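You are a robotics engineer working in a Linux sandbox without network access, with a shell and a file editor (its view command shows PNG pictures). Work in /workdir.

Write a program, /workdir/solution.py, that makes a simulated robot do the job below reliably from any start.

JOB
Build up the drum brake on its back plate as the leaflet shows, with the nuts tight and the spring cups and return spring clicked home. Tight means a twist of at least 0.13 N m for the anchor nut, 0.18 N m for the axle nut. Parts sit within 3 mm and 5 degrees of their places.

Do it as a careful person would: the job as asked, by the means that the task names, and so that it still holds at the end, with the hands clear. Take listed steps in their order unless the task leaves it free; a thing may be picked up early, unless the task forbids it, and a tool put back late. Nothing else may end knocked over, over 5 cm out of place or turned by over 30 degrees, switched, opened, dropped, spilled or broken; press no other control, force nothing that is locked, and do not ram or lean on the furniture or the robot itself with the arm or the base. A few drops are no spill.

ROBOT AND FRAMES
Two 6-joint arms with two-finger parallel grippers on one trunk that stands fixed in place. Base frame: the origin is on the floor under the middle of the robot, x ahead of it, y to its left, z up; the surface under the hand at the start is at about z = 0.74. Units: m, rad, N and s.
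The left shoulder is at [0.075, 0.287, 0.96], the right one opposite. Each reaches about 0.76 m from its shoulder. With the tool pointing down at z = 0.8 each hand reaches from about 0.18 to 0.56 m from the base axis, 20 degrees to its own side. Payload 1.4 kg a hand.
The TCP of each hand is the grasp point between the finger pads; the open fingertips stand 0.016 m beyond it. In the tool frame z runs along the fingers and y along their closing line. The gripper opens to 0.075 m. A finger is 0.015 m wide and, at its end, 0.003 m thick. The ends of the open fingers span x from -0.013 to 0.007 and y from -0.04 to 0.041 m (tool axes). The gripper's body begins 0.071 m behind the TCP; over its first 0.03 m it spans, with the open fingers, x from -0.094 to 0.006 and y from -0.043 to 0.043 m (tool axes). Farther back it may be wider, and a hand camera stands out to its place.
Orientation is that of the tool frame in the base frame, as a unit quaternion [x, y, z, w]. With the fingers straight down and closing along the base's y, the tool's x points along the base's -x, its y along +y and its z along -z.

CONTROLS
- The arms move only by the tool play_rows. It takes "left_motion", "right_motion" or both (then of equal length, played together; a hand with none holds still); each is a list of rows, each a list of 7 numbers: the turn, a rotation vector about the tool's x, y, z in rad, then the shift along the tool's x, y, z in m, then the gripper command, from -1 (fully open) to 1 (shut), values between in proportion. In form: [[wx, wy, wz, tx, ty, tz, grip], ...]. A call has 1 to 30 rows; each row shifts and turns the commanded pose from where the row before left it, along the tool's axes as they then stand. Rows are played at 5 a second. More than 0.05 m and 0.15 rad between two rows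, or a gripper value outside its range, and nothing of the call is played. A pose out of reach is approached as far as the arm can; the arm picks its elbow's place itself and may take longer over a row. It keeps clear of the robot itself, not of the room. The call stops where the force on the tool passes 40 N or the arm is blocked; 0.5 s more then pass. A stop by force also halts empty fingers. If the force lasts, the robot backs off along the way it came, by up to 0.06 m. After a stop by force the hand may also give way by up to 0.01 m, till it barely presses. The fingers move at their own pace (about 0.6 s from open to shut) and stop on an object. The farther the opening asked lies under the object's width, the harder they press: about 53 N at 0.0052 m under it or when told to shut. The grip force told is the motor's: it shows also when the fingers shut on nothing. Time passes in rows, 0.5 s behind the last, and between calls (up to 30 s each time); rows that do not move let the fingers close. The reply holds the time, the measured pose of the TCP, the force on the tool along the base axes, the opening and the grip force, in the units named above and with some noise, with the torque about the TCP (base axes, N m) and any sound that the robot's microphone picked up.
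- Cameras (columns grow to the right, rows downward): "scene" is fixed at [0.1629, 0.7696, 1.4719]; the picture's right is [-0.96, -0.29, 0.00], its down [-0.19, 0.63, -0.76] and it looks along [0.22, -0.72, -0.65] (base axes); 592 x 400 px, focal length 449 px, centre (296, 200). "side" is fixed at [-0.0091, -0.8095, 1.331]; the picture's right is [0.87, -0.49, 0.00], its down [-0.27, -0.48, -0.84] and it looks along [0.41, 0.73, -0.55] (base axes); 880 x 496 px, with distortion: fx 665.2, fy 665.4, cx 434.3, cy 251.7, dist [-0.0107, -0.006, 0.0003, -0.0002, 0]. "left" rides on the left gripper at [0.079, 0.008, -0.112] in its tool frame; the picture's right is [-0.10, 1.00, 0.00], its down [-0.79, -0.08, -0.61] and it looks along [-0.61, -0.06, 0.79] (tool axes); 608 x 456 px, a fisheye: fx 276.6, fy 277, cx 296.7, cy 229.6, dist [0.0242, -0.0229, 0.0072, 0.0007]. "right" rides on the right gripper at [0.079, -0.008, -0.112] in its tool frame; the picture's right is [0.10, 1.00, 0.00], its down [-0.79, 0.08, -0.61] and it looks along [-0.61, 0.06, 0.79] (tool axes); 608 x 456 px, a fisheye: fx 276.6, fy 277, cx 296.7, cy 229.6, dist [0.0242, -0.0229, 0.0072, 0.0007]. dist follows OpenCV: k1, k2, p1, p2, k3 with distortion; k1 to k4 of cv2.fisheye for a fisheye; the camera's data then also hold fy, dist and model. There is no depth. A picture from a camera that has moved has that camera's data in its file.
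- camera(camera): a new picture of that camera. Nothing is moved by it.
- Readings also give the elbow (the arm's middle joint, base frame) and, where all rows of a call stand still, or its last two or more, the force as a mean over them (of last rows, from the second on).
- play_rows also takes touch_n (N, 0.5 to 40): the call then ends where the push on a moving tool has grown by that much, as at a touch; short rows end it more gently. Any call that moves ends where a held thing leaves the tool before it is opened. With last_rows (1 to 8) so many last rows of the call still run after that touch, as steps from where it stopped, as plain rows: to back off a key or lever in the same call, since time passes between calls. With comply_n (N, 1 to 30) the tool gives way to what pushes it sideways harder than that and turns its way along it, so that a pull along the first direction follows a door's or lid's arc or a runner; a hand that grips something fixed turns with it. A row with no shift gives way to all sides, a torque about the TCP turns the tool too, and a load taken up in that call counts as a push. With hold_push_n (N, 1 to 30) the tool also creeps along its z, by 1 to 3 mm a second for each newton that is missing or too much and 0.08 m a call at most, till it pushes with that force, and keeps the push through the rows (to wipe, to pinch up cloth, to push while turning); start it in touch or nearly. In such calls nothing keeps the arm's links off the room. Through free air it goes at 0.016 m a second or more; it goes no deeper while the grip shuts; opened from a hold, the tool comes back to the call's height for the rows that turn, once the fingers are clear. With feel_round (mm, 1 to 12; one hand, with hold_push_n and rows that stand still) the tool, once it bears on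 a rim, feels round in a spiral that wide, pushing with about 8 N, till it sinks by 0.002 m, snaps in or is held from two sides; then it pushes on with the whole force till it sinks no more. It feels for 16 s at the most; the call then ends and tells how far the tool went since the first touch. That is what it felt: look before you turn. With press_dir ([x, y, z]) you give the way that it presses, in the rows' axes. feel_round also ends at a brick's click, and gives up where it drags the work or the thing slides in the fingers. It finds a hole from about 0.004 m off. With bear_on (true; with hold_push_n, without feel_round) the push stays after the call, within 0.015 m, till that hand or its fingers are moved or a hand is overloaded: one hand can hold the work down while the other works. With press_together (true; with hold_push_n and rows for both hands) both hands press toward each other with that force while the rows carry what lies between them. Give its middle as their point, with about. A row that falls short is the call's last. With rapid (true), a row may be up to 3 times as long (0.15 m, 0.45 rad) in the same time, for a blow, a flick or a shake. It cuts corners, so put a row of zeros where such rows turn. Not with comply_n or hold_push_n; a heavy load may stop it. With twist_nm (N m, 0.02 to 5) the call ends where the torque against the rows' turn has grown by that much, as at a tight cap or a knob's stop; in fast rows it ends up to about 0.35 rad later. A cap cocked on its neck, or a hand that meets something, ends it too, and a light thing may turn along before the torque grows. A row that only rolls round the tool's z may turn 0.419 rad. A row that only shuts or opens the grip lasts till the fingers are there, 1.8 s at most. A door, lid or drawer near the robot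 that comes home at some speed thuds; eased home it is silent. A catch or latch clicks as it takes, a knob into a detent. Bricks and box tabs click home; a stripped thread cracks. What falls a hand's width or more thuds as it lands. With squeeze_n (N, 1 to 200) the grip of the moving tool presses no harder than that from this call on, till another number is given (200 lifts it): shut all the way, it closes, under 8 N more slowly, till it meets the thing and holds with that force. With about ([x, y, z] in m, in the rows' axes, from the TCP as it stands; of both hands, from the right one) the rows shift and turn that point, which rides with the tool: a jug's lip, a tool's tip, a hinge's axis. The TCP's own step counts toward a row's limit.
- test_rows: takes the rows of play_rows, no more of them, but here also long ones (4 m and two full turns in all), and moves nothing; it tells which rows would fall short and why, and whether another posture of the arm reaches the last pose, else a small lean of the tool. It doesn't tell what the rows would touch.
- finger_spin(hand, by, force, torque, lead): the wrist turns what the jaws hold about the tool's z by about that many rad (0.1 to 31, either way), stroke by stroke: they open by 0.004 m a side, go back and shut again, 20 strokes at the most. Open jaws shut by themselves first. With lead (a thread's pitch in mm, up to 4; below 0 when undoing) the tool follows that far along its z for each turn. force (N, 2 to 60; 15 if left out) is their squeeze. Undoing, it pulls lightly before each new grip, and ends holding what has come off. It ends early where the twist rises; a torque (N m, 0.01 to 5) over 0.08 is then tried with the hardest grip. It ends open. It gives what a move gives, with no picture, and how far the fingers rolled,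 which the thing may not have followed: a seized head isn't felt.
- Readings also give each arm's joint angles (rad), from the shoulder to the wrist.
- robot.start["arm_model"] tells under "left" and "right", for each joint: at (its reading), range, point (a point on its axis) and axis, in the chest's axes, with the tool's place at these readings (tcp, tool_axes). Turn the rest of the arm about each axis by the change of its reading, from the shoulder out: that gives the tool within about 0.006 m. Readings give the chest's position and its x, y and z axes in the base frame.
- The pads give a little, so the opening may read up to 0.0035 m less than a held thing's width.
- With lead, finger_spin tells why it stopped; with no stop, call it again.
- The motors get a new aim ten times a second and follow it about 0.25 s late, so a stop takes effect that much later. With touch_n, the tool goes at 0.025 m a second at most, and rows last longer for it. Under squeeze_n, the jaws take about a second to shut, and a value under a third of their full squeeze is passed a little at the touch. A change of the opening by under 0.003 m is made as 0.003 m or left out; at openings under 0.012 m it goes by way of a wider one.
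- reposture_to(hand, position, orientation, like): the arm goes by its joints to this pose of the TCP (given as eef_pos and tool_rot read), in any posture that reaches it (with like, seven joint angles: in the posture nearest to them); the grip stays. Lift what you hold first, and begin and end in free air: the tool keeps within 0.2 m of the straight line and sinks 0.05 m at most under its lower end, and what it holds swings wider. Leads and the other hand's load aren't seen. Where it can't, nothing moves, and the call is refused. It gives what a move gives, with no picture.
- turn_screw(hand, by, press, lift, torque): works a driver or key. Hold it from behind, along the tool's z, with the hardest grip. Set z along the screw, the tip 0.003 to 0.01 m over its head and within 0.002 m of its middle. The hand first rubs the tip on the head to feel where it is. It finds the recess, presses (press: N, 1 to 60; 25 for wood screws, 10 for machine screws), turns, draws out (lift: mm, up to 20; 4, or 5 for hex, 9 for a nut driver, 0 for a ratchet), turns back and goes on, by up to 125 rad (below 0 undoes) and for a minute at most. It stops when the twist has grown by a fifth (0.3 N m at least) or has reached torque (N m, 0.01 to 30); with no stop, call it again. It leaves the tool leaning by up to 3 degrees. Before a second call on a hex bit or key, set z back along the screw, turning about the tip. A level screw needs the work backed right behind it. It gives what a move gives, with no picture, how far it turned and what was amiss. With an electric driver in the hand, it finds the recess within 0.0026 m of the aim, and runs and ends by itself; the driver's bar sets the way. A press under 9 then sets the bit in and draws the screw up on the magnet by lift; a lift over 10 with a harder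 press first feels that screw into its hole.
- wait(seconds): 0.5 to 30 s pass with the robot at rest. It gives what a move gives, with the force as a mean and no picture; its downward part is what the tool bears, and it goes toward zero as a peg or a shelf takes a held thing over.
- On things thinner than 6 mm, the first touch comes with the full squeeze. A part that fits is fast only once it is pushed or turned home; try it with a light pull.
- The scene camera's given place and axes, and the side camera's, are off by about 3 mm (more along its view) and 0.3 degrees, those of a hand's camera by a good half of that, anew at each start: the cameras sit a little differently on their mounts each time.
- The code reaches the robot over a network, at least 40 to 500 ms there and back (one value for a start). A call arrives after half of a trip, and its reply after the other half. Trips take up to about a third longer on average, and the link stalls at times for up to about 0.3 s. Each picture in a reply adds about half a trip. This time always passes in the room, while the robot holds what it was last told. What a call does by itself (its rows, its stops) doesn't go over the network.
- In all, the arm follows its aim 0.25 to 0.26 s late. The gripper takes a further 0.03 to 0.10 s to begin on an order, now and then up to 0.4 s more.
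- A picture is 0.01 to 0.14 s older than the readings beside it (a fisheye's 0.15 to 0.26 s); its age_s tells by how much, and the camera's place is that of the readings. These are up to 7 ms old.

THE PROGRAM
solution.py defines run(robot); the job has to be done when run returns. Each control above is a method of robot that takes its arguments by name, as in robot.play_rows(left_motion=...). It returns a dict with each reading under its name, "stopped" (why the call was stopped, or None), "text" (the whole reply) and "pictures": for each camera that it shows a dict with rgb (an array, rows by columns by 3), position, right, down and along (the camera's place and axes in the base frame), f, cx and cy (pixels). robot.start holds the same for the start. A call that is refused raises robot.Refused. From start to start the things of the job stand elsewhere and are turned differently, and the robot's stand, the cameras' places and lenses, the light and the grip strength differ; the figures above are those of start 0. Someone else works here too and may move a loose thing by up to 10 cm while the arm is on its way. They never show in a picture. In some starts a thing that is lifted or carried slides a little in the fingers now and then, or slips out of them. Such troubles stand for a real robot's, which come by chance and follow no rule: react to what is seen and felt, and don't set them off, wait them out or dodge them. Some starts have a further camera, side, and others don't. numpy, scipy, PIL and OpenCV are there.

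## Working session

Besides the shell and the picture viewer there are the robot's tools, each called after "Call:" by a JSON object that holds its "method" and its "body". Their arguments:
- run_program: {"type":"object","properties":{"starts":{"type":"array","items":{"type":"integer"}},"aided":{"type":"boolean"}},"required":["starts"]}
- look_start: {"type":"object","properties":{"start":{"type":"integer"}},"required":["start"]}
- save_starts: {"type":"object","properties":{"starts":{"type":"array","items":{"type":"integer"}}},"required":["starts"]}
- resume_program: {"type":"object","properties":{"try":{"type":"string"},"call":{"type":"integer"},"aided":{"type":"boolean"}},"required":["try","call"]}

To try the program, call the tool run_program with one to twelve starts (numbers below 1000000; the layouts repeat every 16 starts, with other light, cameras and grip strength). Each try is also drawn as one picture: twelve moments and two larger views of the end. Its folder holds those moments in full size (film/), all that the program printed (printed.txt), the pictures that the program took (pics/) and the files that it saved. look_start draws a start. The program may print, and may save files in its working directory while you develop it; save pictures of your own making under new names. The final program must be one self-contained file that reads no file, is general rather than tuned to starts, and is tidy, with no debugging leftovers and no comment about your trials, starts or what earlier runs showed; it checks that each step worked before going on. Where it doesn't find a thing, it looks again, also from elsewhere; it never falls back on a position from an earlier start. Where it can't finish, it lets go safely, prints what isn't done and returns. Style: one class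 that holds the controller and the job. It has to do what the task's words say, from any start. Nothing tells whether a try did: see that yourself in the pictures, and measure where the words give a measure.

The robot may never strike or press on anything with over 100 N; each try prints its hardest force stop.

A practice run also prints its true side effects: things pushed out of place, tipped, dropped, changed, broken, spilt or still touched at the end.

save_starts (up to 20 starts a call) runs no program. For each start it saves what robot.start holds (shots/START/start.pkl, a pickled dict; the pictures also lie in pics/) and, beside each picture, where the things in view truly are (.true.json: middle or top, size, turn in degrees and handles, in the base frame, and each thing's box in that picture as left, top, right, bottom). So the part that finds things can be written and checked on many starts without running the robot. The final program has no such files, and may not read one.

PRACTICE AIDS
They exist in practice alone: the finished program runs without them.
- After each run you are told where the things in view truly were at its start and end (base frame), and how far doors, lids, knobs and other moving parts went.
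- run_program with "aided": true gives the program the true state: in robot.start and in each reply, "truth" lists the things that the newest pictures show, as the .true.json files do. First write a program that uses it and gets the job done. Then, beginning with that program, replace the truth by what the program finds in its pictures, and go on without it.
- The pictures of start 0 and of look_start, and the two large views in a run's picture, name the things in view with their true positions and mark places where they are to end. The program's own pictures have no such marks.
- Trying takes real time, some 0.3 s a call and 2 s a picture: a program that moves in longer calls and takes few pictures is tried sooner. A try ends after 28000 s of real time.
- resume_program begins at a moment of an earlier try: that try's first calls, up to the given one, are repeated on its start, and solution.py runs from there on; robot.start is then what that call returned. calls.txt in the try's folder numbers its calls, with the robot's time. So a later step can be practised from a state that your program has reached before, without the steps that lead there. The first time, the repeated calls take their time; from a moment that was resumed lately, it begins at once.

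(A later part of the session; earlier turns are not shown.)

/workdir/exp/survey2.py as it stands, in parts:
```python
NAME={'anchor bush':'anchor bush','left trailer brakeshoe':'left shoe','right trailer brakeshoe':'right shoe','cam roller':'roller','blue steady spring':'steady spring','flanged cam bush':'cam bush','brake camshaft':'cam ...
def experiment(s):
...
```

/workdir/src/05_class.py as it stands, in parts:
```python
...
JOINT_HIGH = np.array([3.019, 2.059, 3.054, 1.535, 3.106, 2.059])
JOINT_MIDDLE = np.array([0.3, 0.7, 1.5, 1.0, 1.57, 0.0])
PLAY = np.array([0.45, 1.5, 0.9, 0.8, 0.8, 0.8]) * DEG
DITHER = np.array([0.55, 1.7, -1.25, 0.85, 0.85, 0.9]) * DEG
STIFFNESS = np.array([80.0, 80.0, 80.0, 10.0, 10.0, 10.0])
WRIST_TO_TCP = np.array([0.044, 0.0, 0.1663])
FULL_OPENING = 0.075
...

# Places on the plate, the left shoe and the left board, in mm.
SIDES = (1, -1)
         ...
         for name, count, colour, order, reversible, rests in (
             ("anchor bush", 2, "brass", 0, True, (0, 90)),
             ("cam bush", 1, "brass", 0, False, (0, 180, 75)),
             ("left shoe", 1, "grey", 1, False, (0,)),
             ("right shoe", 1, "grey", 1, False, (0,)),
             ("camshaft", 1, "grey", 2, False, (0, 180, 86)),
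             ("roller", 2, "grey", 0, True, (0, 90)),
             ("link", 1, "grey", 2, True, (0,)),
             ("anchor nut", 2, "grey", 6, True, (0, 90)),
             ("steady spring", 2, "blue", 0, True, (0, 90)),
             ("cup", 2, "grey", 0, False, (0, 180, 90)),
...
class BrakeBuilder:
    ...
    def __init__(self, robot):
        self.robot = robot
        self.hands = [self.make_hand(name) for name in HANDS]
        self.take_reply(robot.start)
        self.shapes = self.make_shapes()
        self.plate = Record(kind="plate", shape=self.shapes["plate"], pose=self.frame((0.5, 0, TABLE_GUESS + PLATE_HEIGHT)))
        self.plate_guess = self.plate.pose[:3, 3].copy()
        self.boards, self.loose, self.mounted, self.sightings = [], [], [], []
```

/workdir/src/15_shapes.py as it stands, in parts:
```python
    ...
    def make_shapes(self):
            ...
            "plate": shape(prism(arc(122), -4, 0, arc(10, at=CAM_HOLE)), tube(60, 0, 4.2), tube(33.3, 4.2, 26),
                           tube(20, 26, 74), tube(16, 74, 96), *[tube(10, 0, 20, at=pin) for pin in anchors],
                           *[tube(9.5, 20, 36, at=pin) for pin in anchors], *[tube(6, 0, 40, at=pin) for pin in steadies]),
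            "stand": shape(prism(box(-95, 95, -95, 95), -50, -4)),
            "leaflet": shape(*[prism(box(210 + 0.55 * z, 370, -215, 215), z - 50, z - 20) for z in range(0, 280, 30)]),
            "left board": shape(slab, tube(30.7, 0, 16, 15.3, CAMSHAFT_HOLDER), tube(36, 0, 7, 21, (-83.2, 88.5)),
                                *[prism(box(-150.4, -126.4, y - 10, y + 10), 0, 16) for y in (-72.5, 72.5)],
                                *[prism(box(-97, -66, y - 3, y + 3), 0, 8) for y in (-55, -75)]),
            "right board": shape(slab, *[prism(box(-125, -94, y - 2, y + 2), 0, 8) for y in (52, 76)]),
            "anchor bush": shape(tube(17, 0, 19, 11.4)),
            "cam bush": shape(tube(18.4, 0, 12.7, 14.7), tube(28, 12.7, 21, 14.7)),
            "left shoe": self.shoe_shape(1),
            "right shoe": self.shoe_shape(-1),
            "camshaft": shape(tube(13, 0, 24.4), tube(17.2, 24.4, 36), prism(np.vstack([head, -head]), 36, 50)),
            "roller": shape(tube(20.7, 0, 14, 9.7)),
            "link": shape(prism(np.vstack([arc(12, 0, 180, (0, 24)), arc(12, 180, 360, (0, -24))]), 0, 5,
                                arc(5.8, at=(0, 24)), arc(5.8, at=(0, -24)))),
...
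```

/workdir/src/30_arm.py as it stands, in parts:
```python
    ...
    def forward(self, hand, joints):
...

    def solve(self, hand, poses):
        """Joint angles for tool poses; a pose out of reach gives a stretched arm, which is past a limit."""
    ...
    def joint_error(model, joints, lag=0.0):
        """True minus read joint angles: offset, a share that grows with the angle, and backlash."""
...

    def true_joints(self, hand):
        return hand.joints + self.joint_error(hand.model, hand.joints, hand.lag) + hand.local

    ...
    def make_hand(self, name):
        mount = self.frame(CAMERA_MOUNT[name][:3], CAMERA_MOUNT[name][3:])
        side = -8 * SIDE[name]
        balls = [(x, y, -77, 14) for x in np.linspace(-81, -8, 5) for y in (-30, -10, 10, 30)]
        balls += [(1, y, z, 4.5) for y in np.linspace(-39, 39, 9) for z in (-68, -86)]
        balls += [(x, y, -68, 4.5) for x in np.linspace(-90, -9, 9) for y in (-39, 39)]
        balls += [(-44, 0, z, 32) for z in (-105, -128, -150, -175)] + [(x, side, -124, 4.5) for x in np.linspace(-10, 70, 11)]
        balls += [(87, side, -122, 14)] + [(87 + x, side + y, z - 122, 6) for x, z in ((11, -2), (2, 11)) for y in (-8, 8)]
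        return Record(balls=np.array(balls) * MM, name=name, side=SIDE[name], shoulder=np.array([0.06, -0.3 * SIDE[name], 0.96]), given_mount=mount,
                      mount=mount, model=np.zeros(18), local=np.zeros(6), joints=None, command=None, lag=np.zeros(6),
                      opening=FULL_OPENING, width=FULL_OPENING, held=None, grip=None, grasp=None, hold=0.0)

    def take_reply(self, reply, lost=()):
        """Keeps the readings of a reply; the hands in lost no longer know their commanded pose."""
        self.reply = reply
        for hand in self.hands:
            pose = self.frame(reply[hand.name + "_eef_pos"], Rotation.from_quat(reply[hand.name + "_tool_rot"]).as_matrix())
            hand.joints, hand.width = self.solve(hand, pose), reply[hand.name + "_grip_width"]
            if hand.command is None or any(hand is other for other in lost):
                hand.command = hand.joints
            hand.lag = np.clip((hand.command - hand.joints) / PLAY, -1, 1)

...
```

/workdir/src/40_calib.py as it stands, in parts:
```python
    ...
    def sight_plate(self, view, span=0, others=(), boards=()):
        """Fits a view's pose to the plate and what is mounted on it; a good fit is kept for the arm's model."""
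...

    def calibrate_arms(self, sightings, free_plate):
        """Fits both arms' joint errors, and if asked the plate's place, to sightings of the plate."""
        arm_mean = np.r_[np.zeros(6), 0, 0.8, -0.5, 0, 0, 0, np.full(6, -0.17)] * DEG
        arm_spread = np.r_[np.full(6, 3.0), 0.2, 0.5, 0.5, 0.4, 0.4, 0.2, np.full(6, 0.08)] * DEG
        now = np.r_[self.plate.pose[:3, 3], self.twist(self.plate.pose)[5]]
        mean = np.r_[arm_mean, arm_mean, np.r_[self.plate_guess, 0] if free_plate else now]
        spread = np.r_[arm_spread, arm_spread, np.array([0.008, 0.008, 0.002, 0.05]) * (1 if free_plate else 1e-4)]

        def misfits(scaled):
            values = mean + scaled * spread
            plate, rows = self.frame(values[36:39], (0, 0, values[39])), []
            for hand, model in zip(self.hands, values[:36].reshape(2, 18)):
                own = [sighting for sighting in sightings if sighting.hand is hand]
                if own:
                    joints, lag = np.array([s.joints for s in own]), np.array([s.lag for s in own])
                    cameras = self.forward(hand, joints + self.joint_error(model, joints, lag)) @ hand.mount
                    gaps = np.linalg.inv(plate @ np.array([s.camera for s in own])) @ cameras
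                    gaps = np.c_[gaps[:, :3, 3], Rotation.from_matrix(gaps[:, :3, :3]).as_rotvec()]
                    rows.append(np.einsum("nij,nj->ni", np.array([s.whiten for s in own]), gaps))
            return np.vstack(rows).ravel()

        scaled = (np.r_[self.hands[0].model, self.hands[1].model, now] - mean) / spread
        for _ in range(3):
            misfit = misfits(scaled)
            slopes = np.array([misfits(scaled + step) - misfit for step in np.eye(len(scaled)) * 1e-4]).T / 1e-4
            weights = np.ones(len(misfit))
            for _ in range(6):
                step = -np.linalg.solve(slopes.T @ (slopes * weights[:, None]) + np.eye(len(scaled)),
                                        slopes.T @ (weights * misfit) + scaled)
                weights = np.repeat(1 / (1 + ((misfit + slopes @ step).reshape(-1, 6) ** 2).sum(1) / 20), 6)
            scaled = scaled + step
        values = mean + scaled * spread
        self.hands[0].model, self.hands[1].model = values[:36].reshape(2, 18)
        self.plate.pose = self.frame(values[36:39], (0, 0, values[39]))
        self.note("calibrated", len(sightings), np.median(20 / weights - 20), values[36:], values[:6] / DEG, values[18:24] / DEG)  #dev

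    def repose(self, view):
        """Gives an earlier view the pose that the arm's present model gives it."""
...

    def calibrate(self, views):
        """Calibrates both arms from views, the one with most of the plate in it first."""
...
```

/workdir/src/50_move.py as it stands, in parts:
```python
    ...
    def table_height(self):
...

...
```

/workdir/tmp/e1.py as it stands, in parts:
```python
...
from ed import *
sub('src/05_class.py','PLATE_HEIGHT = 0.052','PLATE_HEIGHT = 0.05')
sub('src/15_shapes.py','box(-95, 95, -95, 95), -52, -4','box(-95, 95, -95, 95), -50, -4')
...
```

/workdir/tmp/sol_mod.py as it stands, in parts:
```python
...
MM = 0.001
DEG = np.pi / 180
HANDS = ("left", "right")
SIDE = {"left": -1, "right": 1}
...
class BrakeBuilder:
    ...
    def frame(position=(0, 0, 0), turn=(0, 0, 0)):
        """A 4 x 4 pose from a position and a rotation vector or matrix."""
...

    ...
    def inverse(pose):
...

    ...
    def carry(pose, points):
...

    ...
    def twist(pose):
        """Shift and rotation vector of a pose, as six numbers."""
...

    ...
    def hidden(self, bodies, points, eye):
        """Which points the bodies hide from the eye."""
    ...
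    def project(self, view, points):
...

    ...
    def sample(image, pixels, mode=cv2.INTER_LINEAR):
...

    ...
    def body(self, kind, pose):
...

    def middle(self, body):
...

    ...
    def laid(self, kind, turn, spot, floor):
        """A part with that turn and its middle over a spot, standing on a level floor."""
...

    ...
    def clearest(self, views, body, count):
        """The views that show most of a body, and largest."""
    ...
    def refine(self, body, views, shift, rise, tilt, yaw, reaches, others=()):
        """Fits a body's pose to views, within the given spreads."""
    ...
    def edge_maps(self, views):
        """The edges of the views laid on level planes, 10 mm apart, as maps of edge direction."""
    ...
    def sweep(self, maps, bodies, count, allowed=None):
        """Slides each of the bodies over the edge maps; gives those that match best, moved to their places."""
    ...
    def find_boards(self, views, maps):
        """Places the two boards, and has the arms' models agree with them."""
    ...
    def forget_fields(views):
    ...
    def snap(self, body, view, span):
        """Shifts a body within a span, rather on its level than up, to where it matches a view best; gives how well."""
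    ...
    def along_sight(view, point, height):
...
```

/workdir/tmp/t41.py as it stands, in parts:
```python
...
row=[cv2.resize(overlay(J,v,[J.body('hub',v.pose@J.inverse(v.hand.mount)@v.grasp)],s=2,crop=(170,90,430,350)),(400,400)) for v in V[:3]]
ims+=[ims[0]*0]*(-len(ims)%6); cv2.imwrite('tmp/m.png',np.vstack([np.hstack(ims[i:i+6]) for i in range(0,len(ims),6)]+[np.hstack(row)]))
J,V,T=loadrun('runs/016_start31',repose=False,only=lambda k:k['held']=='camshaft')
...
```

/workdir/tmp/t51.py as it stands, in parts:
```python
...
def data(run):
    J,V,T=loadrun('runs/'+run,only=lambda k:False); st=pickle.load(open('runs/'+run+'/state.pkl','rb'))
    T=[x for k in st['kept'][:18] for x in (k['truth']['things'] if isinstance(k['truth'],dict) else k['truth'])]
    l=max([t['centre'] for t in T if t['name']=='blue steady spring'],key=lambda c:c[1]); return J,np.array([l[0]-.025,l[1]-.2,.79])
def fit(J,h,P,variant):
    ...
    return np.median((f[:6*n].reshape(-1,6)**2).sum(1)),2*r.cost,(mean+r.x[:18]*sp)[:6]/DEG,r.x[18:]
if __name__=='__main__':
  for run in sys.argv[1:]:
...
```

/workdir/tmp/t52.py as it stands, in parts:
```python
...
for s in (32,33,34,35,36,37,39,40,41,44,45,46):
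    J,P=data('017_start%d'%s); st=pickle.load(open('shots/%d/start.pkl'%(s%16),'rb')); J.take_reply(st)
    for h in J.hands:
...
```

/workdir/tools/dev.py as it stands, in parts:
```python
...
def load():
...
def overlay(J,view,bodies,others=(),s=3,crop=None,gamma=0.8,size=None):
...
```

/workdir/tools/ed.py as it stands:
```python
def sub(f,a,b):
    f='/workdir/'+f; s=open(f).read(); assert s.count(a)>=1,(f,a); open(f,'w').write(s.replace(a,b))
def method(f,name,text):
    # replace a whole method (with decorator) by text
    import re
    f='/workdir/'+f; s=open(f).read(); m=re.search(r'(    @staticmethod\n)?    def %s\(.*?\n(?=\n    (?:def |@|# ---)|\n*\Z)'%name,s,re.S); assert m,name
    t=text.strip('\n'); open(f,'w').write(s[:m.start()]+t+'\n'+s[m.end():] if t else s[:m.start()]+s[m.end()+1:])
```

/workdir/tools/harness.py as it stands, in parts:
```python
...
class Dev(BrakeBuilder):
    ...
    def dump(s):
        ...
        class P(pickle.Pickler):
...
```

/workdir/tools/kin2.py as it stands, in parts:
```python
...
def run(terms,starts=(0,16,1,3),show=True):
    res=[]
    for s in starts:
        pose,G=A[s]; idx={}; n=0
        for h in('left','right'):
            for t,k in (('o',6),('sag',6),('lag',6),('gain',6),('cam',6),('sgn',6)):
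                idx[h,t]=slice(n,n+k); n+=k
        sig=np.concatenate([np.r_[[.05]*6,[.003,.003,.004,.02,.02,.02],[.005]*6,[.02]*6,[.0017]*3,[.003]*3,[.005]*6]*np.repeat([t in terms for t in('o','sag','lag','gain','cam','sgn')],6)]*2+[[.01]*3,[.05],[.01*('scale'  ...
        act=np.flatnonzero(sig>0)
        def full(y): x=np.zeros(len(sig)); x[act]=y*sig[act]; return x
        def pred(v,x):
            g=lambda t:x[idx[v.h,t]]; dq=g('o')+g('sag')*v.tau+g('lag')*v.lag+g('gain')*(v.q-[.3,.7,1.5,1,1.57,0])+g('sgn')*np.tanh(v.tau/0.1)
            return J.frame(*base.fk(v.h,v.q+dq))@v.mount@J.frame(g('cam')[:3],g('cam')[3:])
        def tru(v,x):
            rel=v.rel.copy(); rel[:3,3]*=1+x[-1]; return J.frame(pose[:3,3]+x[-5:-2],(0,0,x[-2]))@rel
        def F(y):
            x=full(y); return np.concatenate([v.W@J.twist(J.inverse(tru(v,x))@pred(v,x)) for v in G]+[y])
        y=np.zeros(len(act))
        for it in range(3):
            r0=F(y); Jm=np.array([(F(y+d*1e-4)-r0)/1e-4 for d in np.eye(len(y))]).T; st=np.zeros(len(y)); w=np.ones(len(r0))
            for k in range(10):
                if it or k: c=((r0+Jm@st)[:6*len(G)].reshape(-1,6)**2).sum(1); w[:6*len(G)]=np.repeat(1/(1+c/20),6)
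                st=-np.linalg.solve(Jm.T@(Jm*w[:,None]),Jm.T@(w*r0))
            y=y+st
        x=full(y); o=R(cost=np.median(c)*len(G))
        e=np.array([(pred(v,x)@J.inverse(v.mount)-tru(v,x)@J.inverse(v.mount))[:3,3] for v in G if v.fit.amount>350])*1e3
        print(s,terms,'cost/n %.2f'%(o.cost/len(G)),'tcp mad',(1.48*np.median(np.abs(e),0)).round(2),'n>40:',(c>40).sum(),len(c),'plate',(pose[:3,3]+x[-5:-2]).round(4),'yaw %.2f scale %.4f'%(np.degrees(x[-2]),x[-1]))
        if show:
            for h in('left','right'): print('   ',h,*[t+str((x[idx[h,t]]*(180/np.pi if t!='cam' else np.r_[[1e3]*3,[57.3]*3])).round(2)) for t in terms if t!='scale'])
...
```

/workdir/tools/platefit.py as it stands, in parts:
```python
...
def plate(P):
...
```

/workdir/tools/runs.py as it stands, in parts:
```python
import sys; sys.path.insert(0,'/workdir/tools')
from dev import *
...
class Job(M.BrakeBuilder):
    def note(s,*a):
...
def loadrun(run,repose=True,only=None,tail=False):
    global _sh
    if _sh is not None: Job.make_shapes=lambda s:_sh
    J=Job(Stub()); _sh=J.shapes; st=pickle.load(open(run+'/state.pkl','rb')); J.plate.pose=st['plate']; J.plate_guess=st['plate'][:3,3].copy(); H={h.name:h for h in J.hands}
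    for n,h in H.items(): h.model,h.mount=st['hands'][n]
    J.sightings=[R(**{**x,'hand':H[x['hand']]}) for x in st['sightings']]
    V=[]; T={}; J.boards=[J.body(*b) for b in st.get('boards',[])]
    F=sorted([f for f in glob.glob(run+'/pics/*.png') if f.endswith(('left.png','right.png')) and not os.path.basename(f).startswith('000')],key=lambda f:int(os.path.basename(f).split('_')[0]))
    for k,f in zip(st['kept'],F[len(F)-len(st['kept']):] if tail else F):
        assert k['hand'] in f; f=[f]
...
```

```bash
cd /workdir && cat > tmp/e2.py <<'EOF'
import sys; sys.path.insert(0,'tools')
from ed import *
sub('src/05_class.py','JOINT_MIDDLE = np.array([0.3, 0.7, 1.5, 1.0, 1.57, 0.0])\n','JOINT_MIDDLE = np.array([0.3, 0.7, 1.5, 1.0, 1.57, 0.0])\nJOINT_HOME = np.array([0.0, 0.38, 1.58, 1.18, 1.35, 0.0])\n')
sub('src/05_class.py','WRIST_TO_TCP =','SHOULDER = {name: np.array([0.06, -0.3 * SIDE[name], 0.96]) for name in HANDS}\nWRIST_TO_TCP =')
sub('src/30_arm.py','''        return Record(balls=np.array(balls) * MM, name=name, side=SIDE[name], shoulder=np.array([0.06, -0.3 * SIDE[name], 0.96]), given_mount=mount,
                      mount=mount, model=np.zeros(18), local=np.zeros(6), joints=None, command=None, lag=np.zeros(6),''',
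'''        return Record(name=name, side=SIDE[name], shoulder=SHOULDER[name], balls=np.array(balls) * MM, given_mount=mount,
                      mount=mount, model=np.zeros(21), local=np.zeros(6), joints=None, command=None, lag=np.zeros(6),''')
sub('src/30_arm.py','''    def true_joints(self, hand):''','''    def set_model(self, hand, model):
        """Takes over an arm's joint errors. The readings are trued at a home posture, as if the shoulder were shifted."""
        error = self.forward(hand, JOINT_HOME + model[:6]) - self.forward(hand, JOINT_HOME)
        hand.model, hand.shoulder = model, SHOULDER[hand.name] - error[:3, 3] + model[18:]

    def true_joints(self, hand):''')
sub('src/30_arm.py','''            pose = self.frame(reply[hand.name + "_eef_pos"], Rotation''','''            position = reply[hand.name + "_eef_pos"] + hand.shoulder - SHOULDER[hand.name]
            pose = self.frame(position, Rotation''')
method('src/40_calib.py','calibrate_arms','''
    def calibrate_arms(self, sightings, free_plate):
        """Fits both arms' joint errors, and if asked the plate's place, to sightings of the plate."""
        arm_mean = np.r_[np.r_[np.zeros(6), 0, 0.8, -0.5, 0, 0, 0, np.full(6, -0.17)] * DEG, -2 * MM, 0, 0]
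        arm_spread = np.r_[np.r_[0.7, 0.5, 1.2, 5, 3, 4, 0.2, 0.5, 0.5, 0.4, 0.4, 0.2, np.full(6, 0.08)] * DEG, np.full(3, 2 * MM)]
        now = np.r_[self.plate.pose[:3, 3], self.twist(self.plate.pose)[5]]
        mean = np.r_[arm_mean, arm_mean, np.r_[self.plate_guess, 0] if free_plate else now]
        spread = np.r_[arm_spread, arm_spread, np.array([0.008, 0.008, 0.003, 0.05]) * (1 if free_plate else 1e-4)]

        def misfits(scaled):
            values, rows = mean + scaled * spread, []
            self.plate.pose = self.frame(values[-4:-1], (0, 0, values[-1]))
            for hand, model in zip(self.hands, values[:-4].reshape(2, -1)):
                self.set_model(hand, model)
                own = [sighting for sighting in sightings if sighting.hand is hand]
                if own:
                    joints, lag = np.array([s.joints for s in own]), np.array([s.lag for s in own])
                    cameras = self.forward(hand, joints + self.joint_error(model, joints, lag)) @ hand.mount
                    gaps = np.linalg.inv(self.plate.pose @ np.array([s.camera for s in own])) @ cameras
                    gaps = np.c_[gaps[:, :3, 3], Rotation.from_matrix(gaps[:, :3, :3]).as_rotvec()]
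                    rows.append(np.einsum("nij,nj->ni", np.array([s.whiten for s in own]), gaps))
            return np.vstack(rows).ravel()

        scaled = (np.r_[self.hands[0].model, self.hands[1].model, now] - mean) / spread
        misfit = misfits(scaled)
        for _ in range(3):
            slopes = np.array([misfits(scaled + step) - misfit for step in np.eye(len(scaled)) * 1e-4]).T / 1e-4
            weights = np.ones(len(misfit))
            for _ in range(6):
                step = -np.linalg.solve(slopes.T @ (slopes * weights[:, None]) + np.eye(len(scaled)),
                                        slopes.T @ (weights * misfit) + scaled)
                weights = np.repeat(1 / (1 + ((misfit + slopes @ step).reshape(-1, 6) ** 2).sum(1) / 20), 6)
            scaled = scaled + step
            misfit = misfits(scaled)
        self.chi = np.median(20 / weights - 20)  #dev
        self.note("calibrated", len(sightings), self.chi, self.twist(self.plate.pose)[[0, 1, 2, 5]], *[hand.model[:6] / DEG for hand in self.hands])  #dev
''')
sub('tools/runs.py',"for n,h in H.items(): h.model,h.mount=st['hands'][n]","""for n,h in H.items():
        h.model,h.mount=st['hands'][n]
        if len(h.model)>18: J.set_model(h,h.model)""")
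EOF
python tmp/e2.py
cat > tools/pipe.py <<'EOF'
# offline: calibrate + boards from a run's survey pictures; cached in tmp/pipe/RUN.pkl
import sys; sys.path.insert(0,'/workdir/tools')
from runs import *
import re,time
NAME={'anchor bush':'anchor bush','left trailer brakeshoe':'left shoe','right trailer brakeshoe':'right shoe','cam roller':'roller','blue steady spring':'steady spring','flanged cam bush':'cam bush','brake camshaft':'camshaft','anchor link':'link','alloy hub':'hub','black axle washer':'washer','spring cup':'cup','anchor nut':'anchor nut'}
def truths(vs):
    T={}
    for v in vs:
        t=v.truth
        for x in (t['things'] if isinstance(t,dict) else t or []): T[x['name'],tuple(np.round(x['centre'],2))]=x
    return list(T.values())
def make(run):
    J,V,_=loadrun('runs/'+run,repose=False,only=lambda k:k['tag']=='survey')
    g=re.search(r'plate \S+ \[(.*?)\]',open('runs/%s/log.txt'%run).read()).group(1); J.plate_guess=np.r_[[float(x) for x in g.split()][:2],.79]; J.plate.pose=J.frame(J.plate_guess); J.boards=[]
    for h in J.hands: J.set_model(h,np.zeros(21))
    J.calibrate(V[:18]); c0=J.chi
    for v in V[18:]:
        J.repose(v); s=J.sight_plate(v,10); v.fields=None; J.sightings+=[s] if s else []
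    J.calibrate_arms(J.sightings,True); c1=J.chi
    for v in V: J.repose(v)
    J.find_boards(V,J.edge_maps(V)); T=truths(V); l=max([t['centre'] for t in T if t['name']=='blue steady spring'],key=lambda c:c[1])
    print(run,'chi %.1f %.1f %.1f n %d'%(c0,c1,J.chi,len(J.sightings)),'plate err',((J.plate.pose[:3,3]-[l[0]-.025,l[1]-.2,.79])/MM).round(1),'yaw %.2f'%(J.twist(J.plate.pose)[5]/DEG),[round(b.score,2) for b in J.boards],(J.twist(J.inverse(J.plate.pose)@J.boards[0].pose)*1000)[[0,1,5]].round(1),flush=True)
    os.makedirs('tmp/pipe',exist_ok=True)
    pickle.dump(dict(plate=J.plate.pose,models=[h.model for h in J.hands],boards=[(b.kind,b.pose) for b in J.boards],poses={v.n:v.pose for v in V},sightings=[{**vars(x),'hand':x.hand.name} for x in J.sightings]),open('tmp/pipe/%s.pkl'%run,'wb'))
def get(run,only=lambda k:k['tag']=='survey'):
    J,V,_=loadrun('runs/'+run,repose=False,only=only); c=pickle.load(open('tmp/pipe/%s.pkl'%run,'rb')); J.plate.pose=c['plate']; J.boards=[J.body(*b) for b in c['boards']]
    for h,m in zip(J.hands,c['models']): J.set_model(h,m)
    H={h.name:h for h in J.hands}; J.sightings=[R(**{**x,'hand':H[x['hand']]}) for x in c['sightings']]
    for v in V:
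        J.repose(v); v.pose=c['poses'].get(v.n,v.pose)
    return J,V,truths(V)
RUNS=['017_start%d'%s for s in (32,33,34,35,36,37,39,40,41,44,45,46)]+['016_start%d'%s for s in (22,26,27,31)]
if __name__=='__main__':
    for r in sys.argv[1:]: make(r)
EOF
export OMP_NUM_THREADS=1 OPENBLAS_NUM_THREADS=1; time (python tools/pipe.py 017_start{32,33,34,35,36,37,39,40} & python tools/pipe.py 017_start{41,44,45,46} 016_start{22,26,27,31}; wait)
```

```text
017_start32 chi 2.8 6.8 14.2 n 21 plate err [-0.2  0.2  0.2] yaw -0.14 [np.float64(0.24), np.float64(0.21)] [ -1.6 280.4  -0.4]
017_start41 chi 8.5 7.8 17.3 n 25 plate err [-0.3 -0.2 -0.3] yaw -0.10 [np.float64(0.16), np.float64(0.27)] [  0.6 280.1  -7.8]
017_start33 chi 5.4 4.6 10.1 n 23 plate err [-0.3 -0.9 -0.7] yaw -0.17 [np.float64(0.25), np.float64(0.17)] [ -0.7 280.5  -1.7]
017_start44 chi 5.4 6.0 11.9 n 24 plate err [ 0.1 -1.   0.6] yaw 0.04 [np.float64(0.24), np.float64(0.15)] [ -0.3 281.1  -3.5]
017_start34 chi 1.6 4.0 4.4 n 22 plate err [-0.1 -0.5  0.4] yaw -0.07 [np.float64(0.31), np.float64(0.32)] [ -0.8 280.4  -0.5]
017_start45 chi 11.2 8.6 16.9 n 25 plate err [-0.4 -0.5  0.5] yaw -0.14 [np.float64(0.23), np.float64(0.14)] [  0.1 279.7  -3.2]
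017_start35 chi 3.7 5.4 9.9 n 24 plate err [-0.4 -0.9 -0.1] yaw -0.11 [np.float64(0.24), np.float64(0.24)] [  0.2 280.6  -4.3]
017_start46 chi 7.6 9.0 20.8 n 26 plate err [0.3 0.5 0.8] yaw 0.02 [np.float64(0.26), np.float64(0.17)] [ -0.  279.5   0.5]
017_start36 chi 6.3 8.7 10.9 n 25 plate err [-0.1 -0.  -1.1] yaw -0.16 [np.float64(0.24), np.float64(0.23)] [ -2.  280.8   4.2]
016_start22 chi 4.3 6.2 10.2 n 24 plate err [-0.8  0.1 -0.5] yaw 0.02 [np.float64(0.26), np.float64(0.2)] [ -1.3 280.4  -0.3]
017_start37 chi 5.3 7.2 18.3 n 25 plate err [0.3 0.4 0. ] yaw -0.13 [np.float64(0.25), np.float64(0.18)] [ -0.6 280.8  -0.7]
016_start26 chi 4.6 5.2 10.1 n 26 plate err [14.7  2.5 -0.4] yaw -0.03 [np.float64(0.26), np.float64(0.21)] [-13.7 278.6  -9.1]
017_start39 chi 5.5 5.7 13.4 n 25 plate err [ 0.6 -0.4  0.2] yaw -0.02 [np.float64(0.24), np.float64(0.13)] [ -0.5 279.9  -2. ]
016_start27 chi 4.8 7.6 12.6 n 24 plate err [  3.7 -19.4  -0.2] yaw -0.06 [np.float64(0.16), np.float64(0.22)] [ -8.  299.3  26. ]
017_start40 chi 5.5 7.1 12.6 n 25 plate err [-0.1 -0.6 -0.6] yaw -0.06 [np.float64(0.18), np.float64(0.25)] [  0.  280.3  -5.2]
016_start31 chi 5.3 6.2 9.5 n 22 plate err [-0.2 -0.8  0.8] yaw -0.09 [np.float64(0.15), np.float64(0.24)] [ -0.2 281.  -11.4]
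real	2m59.510s
user	5m32.355s
sys	0m7.318s
```

```bash
cd /workdir && cat > tmp/t53.py <<'EOF'
import sys; sys.path.insert(0,'/workdir/tools')
from pipe import *
J,V,T=get('017_start39')
ims=[]
for b in J.boards:
    for v in J.clearest(V,b,2):
        J.repose(v); ims.append(overlay(J,v,[b],[J.plate],s=1.5,crop=(60,0,540,330),gamma=.8))
cv2.imwrite('tmp/m.png',np.vstack([np.hstack(ims[:2]),np.hstack(ims[2:])]))
EOF
python tmp/t53.py
```

```text
(no output)
```

View /workdir/tmp/m.png

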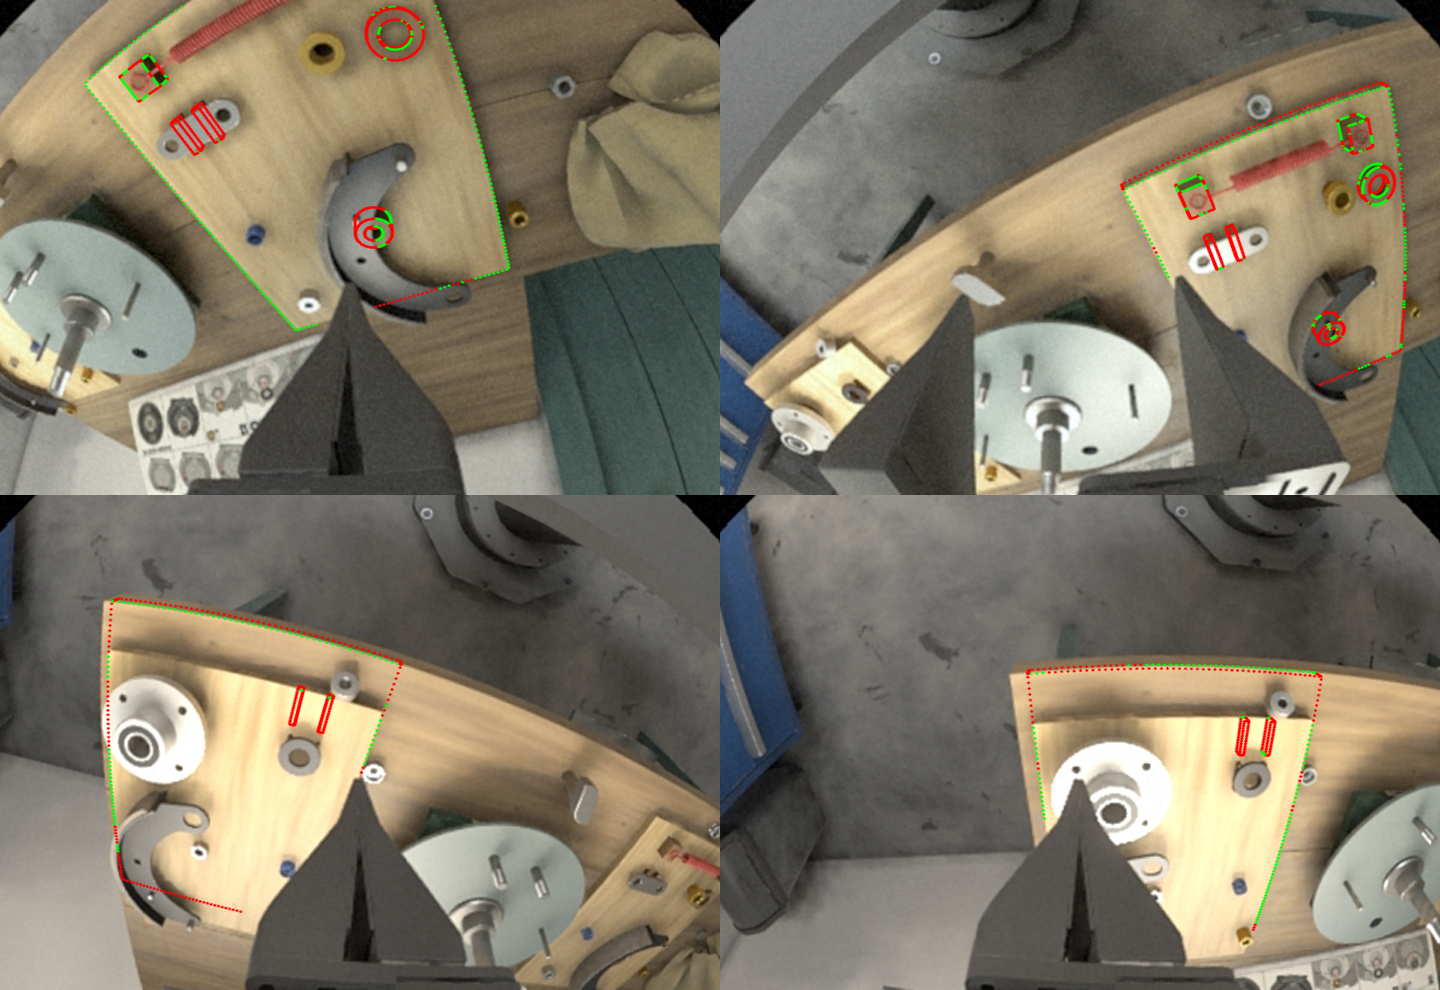

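```bash
cd /workdir && cat > tmp/t54.py <<'EOF'
import sys; sys.path.insert(0,'/workdir/tools')
from pipe import *
def contrast(J,b,views):
    out=[]
    for axis,half,other in ((0,165,120),(1,120,165)):
        for side in (1,-1):
            t=np.linspace(-other,other,41)*.95; vals=[]
            for v in views:
                L=[];ok=True
                for d in (-7,12):
                    p=np.zeros((41,3)); p[:,axis]=side*(half+d); p[:,1-axis]=t; P=J.carry(b.pose,p*MM); px=J.project(v,P)
                    ok=ok&(J.sample(v.free,px,cv2.INTER_NEAREST)>0)&~J.hidden([J.plate],P,v.pose[:3,3]); L.append(np.log(J.sample(v.rgb,px)[:,:2].sum(1)+10.))
                vals+=list((L[0]-L[1])[ok])
            out.append(np.median(vals) if len(vals)>5 else np.nan)
    return np.array(out)
for run in sys.argv[1:]:
    J,V,T=get(run)
    for v in V: J.repose(v)
    maps=J.edge_maps(V); J.boards=[]
    for side,kind in zip(M.SIDES,('left board','right board')):
        trials=[J.laid(kind,(0,0,yaw*DEG),np.zeros(2),J.table_height()) for yaw in np.arange(-12,12.1,1.5)]
        trials=J.sweep(maps,trials,3,lambda spot:.2<side*(spot[1]-J.plate.pose[1,3])<.4); o=[]
        for t in trials:
            vs=J.clearest(V,t,5); J.refine(t,vs,5*MM,.01*MM,0,.02,(4,3,2,1.2)); o.append('%s %.2f %s'%((J.twist(J.inverse(J.plate.pose)@t.pose)*1000)[[0,1,5]].round().astype(int),t.score,contrast(J,t,vs).round(2)))
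        print(run[-2:],kind[0],' | '.join(o),flush=True); J.forget_fields(V)
EOF
(python tmp/t54.py 017_start{32,33,34,35,36,37,39,40} > tmp/a.txt & python tmp/t54.py 017_start{41,44,45,46} 016_start{22,26,27,31} > tmp/b.txt; wait); cat tmp/a.txt tmp/b.txt | tr -s ' '
```

```text
32 l [ -2 280 0] 0.29 [0.35 0.55 0.29 0.53] | [-42 280 2] 0.09 [ 0.03 -0.27 0.23 0.5 ] | [ 55 203 -127] 0.04 [ 0.08 -0. 0.07 0.07]
32 r [ -1 -283 3] 0.21 [0.02 0.64 0.43 0.08] | [ 22 -283 -2] 0.10 [-0.02 -0.03 0.45 0.13] | [ -39 -283 2] 0.12 [0.05 0.52 0.43 0.12]
33 l [ -1 280 -1] 0.27 [0.24 0.35 0.35 0.4 ] | [-48 275 70] 0.05 [0.02 0.24 0.32 0.1 ] | [ -2 377 18] 0.07 [0.09 0.3 0. 0.01]
33 r [ 0 -283 7] 0.18 [0.09 0.45 0.47 0.14] | [ -41 -282 0] 0.16 [0.02 0.98 0.32 0.19] | [ 0 -236 -7] 0.08 [ 0.05 0.47 0.21 -0.03]
34 l [ -1 280 -1] 0.33 [0.28 0.46 0.23 0.52] | [-43 280 3] 0.08 [0.01 0.37 0.24 0.49] | [ 68 213 13] 0.05 [ 0.02 -0.1 0.08 0.04]
34 r [ -7 -283 25] 0.32 [0.33 0.46 0.42 0.44] | [ -40 -284 25] 0.17 [0.03 0.87 0.41 0.57] | [ 33 -282 24] 0.12 [-0. -0.01 0.42 0.15]
35 l [ 0 280 -4] 0.29 [0.37 0.45 0.38 0.5 ] | [-43 281 0] 0.08 [0.01 0.56 0.4 0.33] | [ -23 270 -204] 0.04 [ 0.03 -0. 0.22 0.28]
35 r [ -10 -282 -44] 0.29 [0.33 0.53 0.37 0.26] | [ -43 -280 -22] 0.12 [0.04 0.67 0.36 0.21] | [ -8 -239 -46] 0.09 [ 0.25 0.52 0.07 -0.06]
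36 l [ -2 280 4] 0.25 [0.21 0.4 0.3 0.34] | [-51 274 94] 0.03 [0.08 0.33 0.1 0.22] | [ 57 203 -124] 0.05 [-0.28 -0.04 0.08 0.09]
36 r [ 0 -281 7] 0.21 [0.13 0.41 0.39 0.2 ] | [ -41 -281 4] 0.16 [0.03 0.47 0.38 0.19] | [ 0 -236 -5] 0.08 [ 0.02 0.39 0.09 -0.06]
37 l [ -1 281 0] 0.30 [0.19 0.36 0.23 0.47] | [-47 277 62] 0.05 [0.06 0.54 0.23 0.22] | [ 12 304 208] 0.03 [0. 0.02 0.05 0.07]
37 r [ -9 -284 31] 0.11 [0.14 0.44 0.36 0.11] | [ -47 -284 33] 0.11 [0.02 0.63 0.24 0.18] | [ -9 -243 28] 0.10 [ 0.16 0.52 0.05 -0.08]
39 l [ 0 280 -1] 0.24 [0.38 0.37 0.43 0.39] | [-50 276 53] 0.05 [0.04 0.21 0.39 0.3 ] | [ -2 236 22] 0.04 [ 0.34 0.27 -0.02 0.17]
39 r [ 0 -282 0] 0.14 [0.34 0.42 0.42 0.16] | [ -45 -283 -8] 0.19 [0.05 1.02 0.3 0.34] | [ 16 -282 -5] 0.04 [ 0. -0.04 0.41 0.15]
40 l [ -1 281 -2] 0.19 [0.29 0.28 0.26 0.41] | [-48 279 72] 0.03 [0.09 0.33 0.23 0.27] | [ 56 205 -128] 0.03 [ 0.08 -0.04 0.12 0.12]
40 r [ -22 -279 -17] 0.26 [0.31 0.49 0.35 0.3 ] | [ 14 -280 -15] 0.13 [ 0.03 -0.08 0.34 0.32] | [ -22 -305 -16] 0.10 [0.29 0.44 0.02 0.02]
41 l [ 1 280 -7] 0.17 [0.21 0.41 0.19 0.34] | [-49 277 53] 0.05 [0.03 0.89 0.16 0.27] | [149 214 38] 0.04 [-0. -0. 0.02 -0. ]
41 r [ 0 -282 0] 0.28 [0.28 0.54 0.39 0.43] | [ -42 -282 2] 0.18 [0.06 0.85 0.34 0.32] | [ 17 -281 -2] 0.13 [-0.05 -0.02 0.4 0.33]
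44 l [ 0 281 -4] 0.31 [0.16 0.39 0.23 0.44] | [-47 277 64] 0.04 [0.07 0.35 0.19 0.28] | [ -24 271 -204] 0.04 [0.03 0.16 0.19 0.25]
44 r [ -8 -290 -7] 0.19 [0.25 0.46 0.32 0.33] | [ -45 -287 0] 0.11 [-0.02 0.44 0.5 0.15] | [ -9 -317 -18] 0.10 [0.2 0.45 0.01 0.02]
45 l [ 0 280 -3] 0.25 [0.24 0.34 0.22 0.37] | [-45 276 61] 0.04 [0.04 0.54 0.25 0.35] | [ 55 201 -143] 0.01 [ 0.09 -0.02 0.14 0.09]
45 r [ -1 -281 0] 0.18 [0.17 0.52 0.43 0.23] | [ -43 -281 -1] 0.11 [0.01 0.55 0.38 0.27] | [ -1 -212 -21] 0.08 [0.07 0.45 0.08 0.29]
46 l [ 0 280 0] 0.25 [0.26 0.23 0.26 0.27] | [-48 277 84] 0.04 [0.06 0.78 0.24 0.22] | [ -25 266 -215] 0.04 [0.02 0.03 0.14 0.2 ]
46 r [ -23 -298 -1] 0.15 [0.24 0.51 0.44 0.55] | [ -48 -299 -8] 0.12 [0.01 0.76 0.45 0.73] | [ -61 -298 -10] 0.11 [ 0.03 -0. 0.42 0.73]
22 l [ -1 280 0] 0.33 [0.04 0.45 0.29 0.47] | [-44 280 2] 0.09 [0.03 0.3 0.32 0.39] | [ 2 340 127] 0.03 [-0.06 0.37 -0.03 0.01]
22 r [ -13 -293 -25] 0.20 [0.17 0.45 0.46 0.45] | [ -47 -292 -23] 0.11 [0.05 0.46 0.48 0.35] | [ 18 -292 -16] 0.12 [ 0.04 -0.01 0.39 0.2 ]
26 l [-14 279 -9] 0.28 [0.21 0.53 0.22 0.42] | [-60 275 49] 0.04 [0.14 0.01 0.24 0.41] | [ 22 278 -10] 0.06 [0.03 0. 0.15 0.48]
26 r [ -5 -275 7] 0.21 [0.31 0.37 0.46 0.16] | [ -44 -276 8] 0.13 [0.01 0.28 0.4 0.17] | [ -4 -300 13] 0.10 [0.27 0.37 0.03 0.03]
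27 l [ -9 301 34] 0.20 [0.32 0.53 0.23 0.35] | [-57 296 89] 0.05 [0.04 0.39 0.25 0.32] | [ 50 227 -95] 0.04 [ 0.06 -0.03 0.1 0.12]
27 r [ -8 -279 -38] 0.24 [0.15 0.44 0.31 0.43] | [ -47 -278 -34] 0.13 [0.07 0.51 0.3 0.34] | [ 19 -280 -37] 0.10 [ 0.02 -0.08 0.3 0.32]
31 l [ 0 281 -11] 0.16 [0.25 0.48 0.16 0.38] | [-47 277 53] 0.05 [0.04 0.44 0.04 0.21] | [ -24 269 -211] 0.04 [0.03 0.23 0.17 0.27]
31 r [ 0 -282 0] 0.21 [0.11 0.5 0.36 0.25] | [ 16 -281 2] 0.12 [-0.16 -0.02 0.36 0.29] | [ -41 -282 1] 0.20 [0.02 1.2 0.35 0.22]
```

```bash
cd /workdir && cat > tmp/t55.py <<'EOF'
import sys; sys.path.insert(0,'/workdir/tools')
from pipe import *
E={}
for run in sys.argv[1:]:
    J,V,T=get(run,only=lambda k:True); S=[v for v in V if v.tag=='survey']; I=[v for v in V if v.tag!='survey']; mb=[h.model for h in J.hands]; P=J.plate.pose
    for v in S: J.repose(v)
    sg=[J.sight_plate(v,4) for v in S]; J.forget_fields(S); J.plate_guess=P[:3,3].copy(); J.calibrate_arms([s for s in sg if s],True); ma=[h.model for h in J.hands]; J.plate.pose=P
    for v in I:
        for t in truths([v]):
            k=NAME[t['name']]
            if k in('anchor bush','roller','washer','hub') and t.get('tilt',0)==0 and np.linalg.norm(t['centre']-v.pose[:3,3])<.24:
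                for nm,ms in (('plate',ma),('boards',mb)):
                    for h,m in zip(J.hands,ms): J.set_model(h,m)
                    J.repose(v); b=J.body(k,J.frame(t['centre']-J.shapes[k].centre)); b.pose[2,3]=.74 if b.pose[2,3]<.746 else .752 if b.pose[2,3]<.756 else .76
                    J.snap(b,v,.005); b.pose[:3,3]+=J.along_sight(v,J.middle(b),t['centre'][2])-J.middle(b); J.refine(b,[v],3*MM,.01*MM,0,0,(3,2,1.2,.8))
                    if b.score>.3: E.setdefault((run,nm),[]).append((J.middle(b)-t['centre'])[:2]/MM)
        v.fields=None
    print(run,*['%s n%d mean %s rms %.2f max %.1f'%(nm,len(E[run,nm]),np.mean(E[run,nm],0).round(1),np.sqrt(np.mean(np.square(E[run,nm]))*2),np.linalg.norm(E[run,nm],axis=1).max()) for nm in('plate','boards')],flush=True)
EOF
(python tmp/t55.py 017_start{32,33,34,35,36,37} > tmp/a.txt & python tmp/t55.py 017_start{40,41,44,45,46} > tmp/b.txt; wait); cat tmp/a.txt tmp/b.txt | tr -s ' '
```

```text
017_start32 plate n28 mean [-2.2 -0.2] rms 2.86 max 5.0 boards n28 mean [-2.9 -0.8] rms 3.61 max 6.0
017_start33 plate n42 mean [-1.8 -1.5] rms 3.27 max 7.6 boards n43 mean [-2.4 -1.9] rms 3.87 max 7.9
017_start34 plate n28 mean [-0.3 -0.6] rms 1.53 max 3.1 boards n29 mean [-0.6 -0.6] rms 1.58 max 2.5
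017_start35 plate n38 mean [-1.2 -2. ] rms 3.05 max 7.1 boards n40 mean [-2.2 -2.5] rms 4.02 max 6.0
017_start36 plate n45 mean [-1.9 -1.3] rms 3.30 max 6.5 boards n46 mean [-2.2 -1.3] rms 3.69 max 9.8
017_start37 plate n29 mean [-3.5 -0.6] rms 5.02 max 9.6 boards n30 mean [-3.7 -1.2] rms 4.83 max 7.4
017_start40 plate n34 mean [1.1 1. ] rms 3.95 max 6.7 boards n38 mean [0.8 0.8] rms 3.46 max 6.9
017_start41 plate n23 mean [-1.4 -0.9] rms 2.54 max 5.7 boards n21 mean [-2.1 -1.3] rms 2.81 max 3.9
017_start44 plate n28 mean [-2.3 -1.8] rms 4.02 max 9.1 boards n27 mean [-3. -2.3] rms 4.75 max 10.3
017_start45 plate n25 mean [-2.1 -0.6] rms 3.36 max 7.6 boards n26 mean [-3.4 -1.2] rms 4.77 max 9.5
017_start46 plate n34 mean [-0.6 -0.5] rms 2.99 max 10.1 boards n36 mean [-1.8 -0.6] rms 3.33 max 7.9
```

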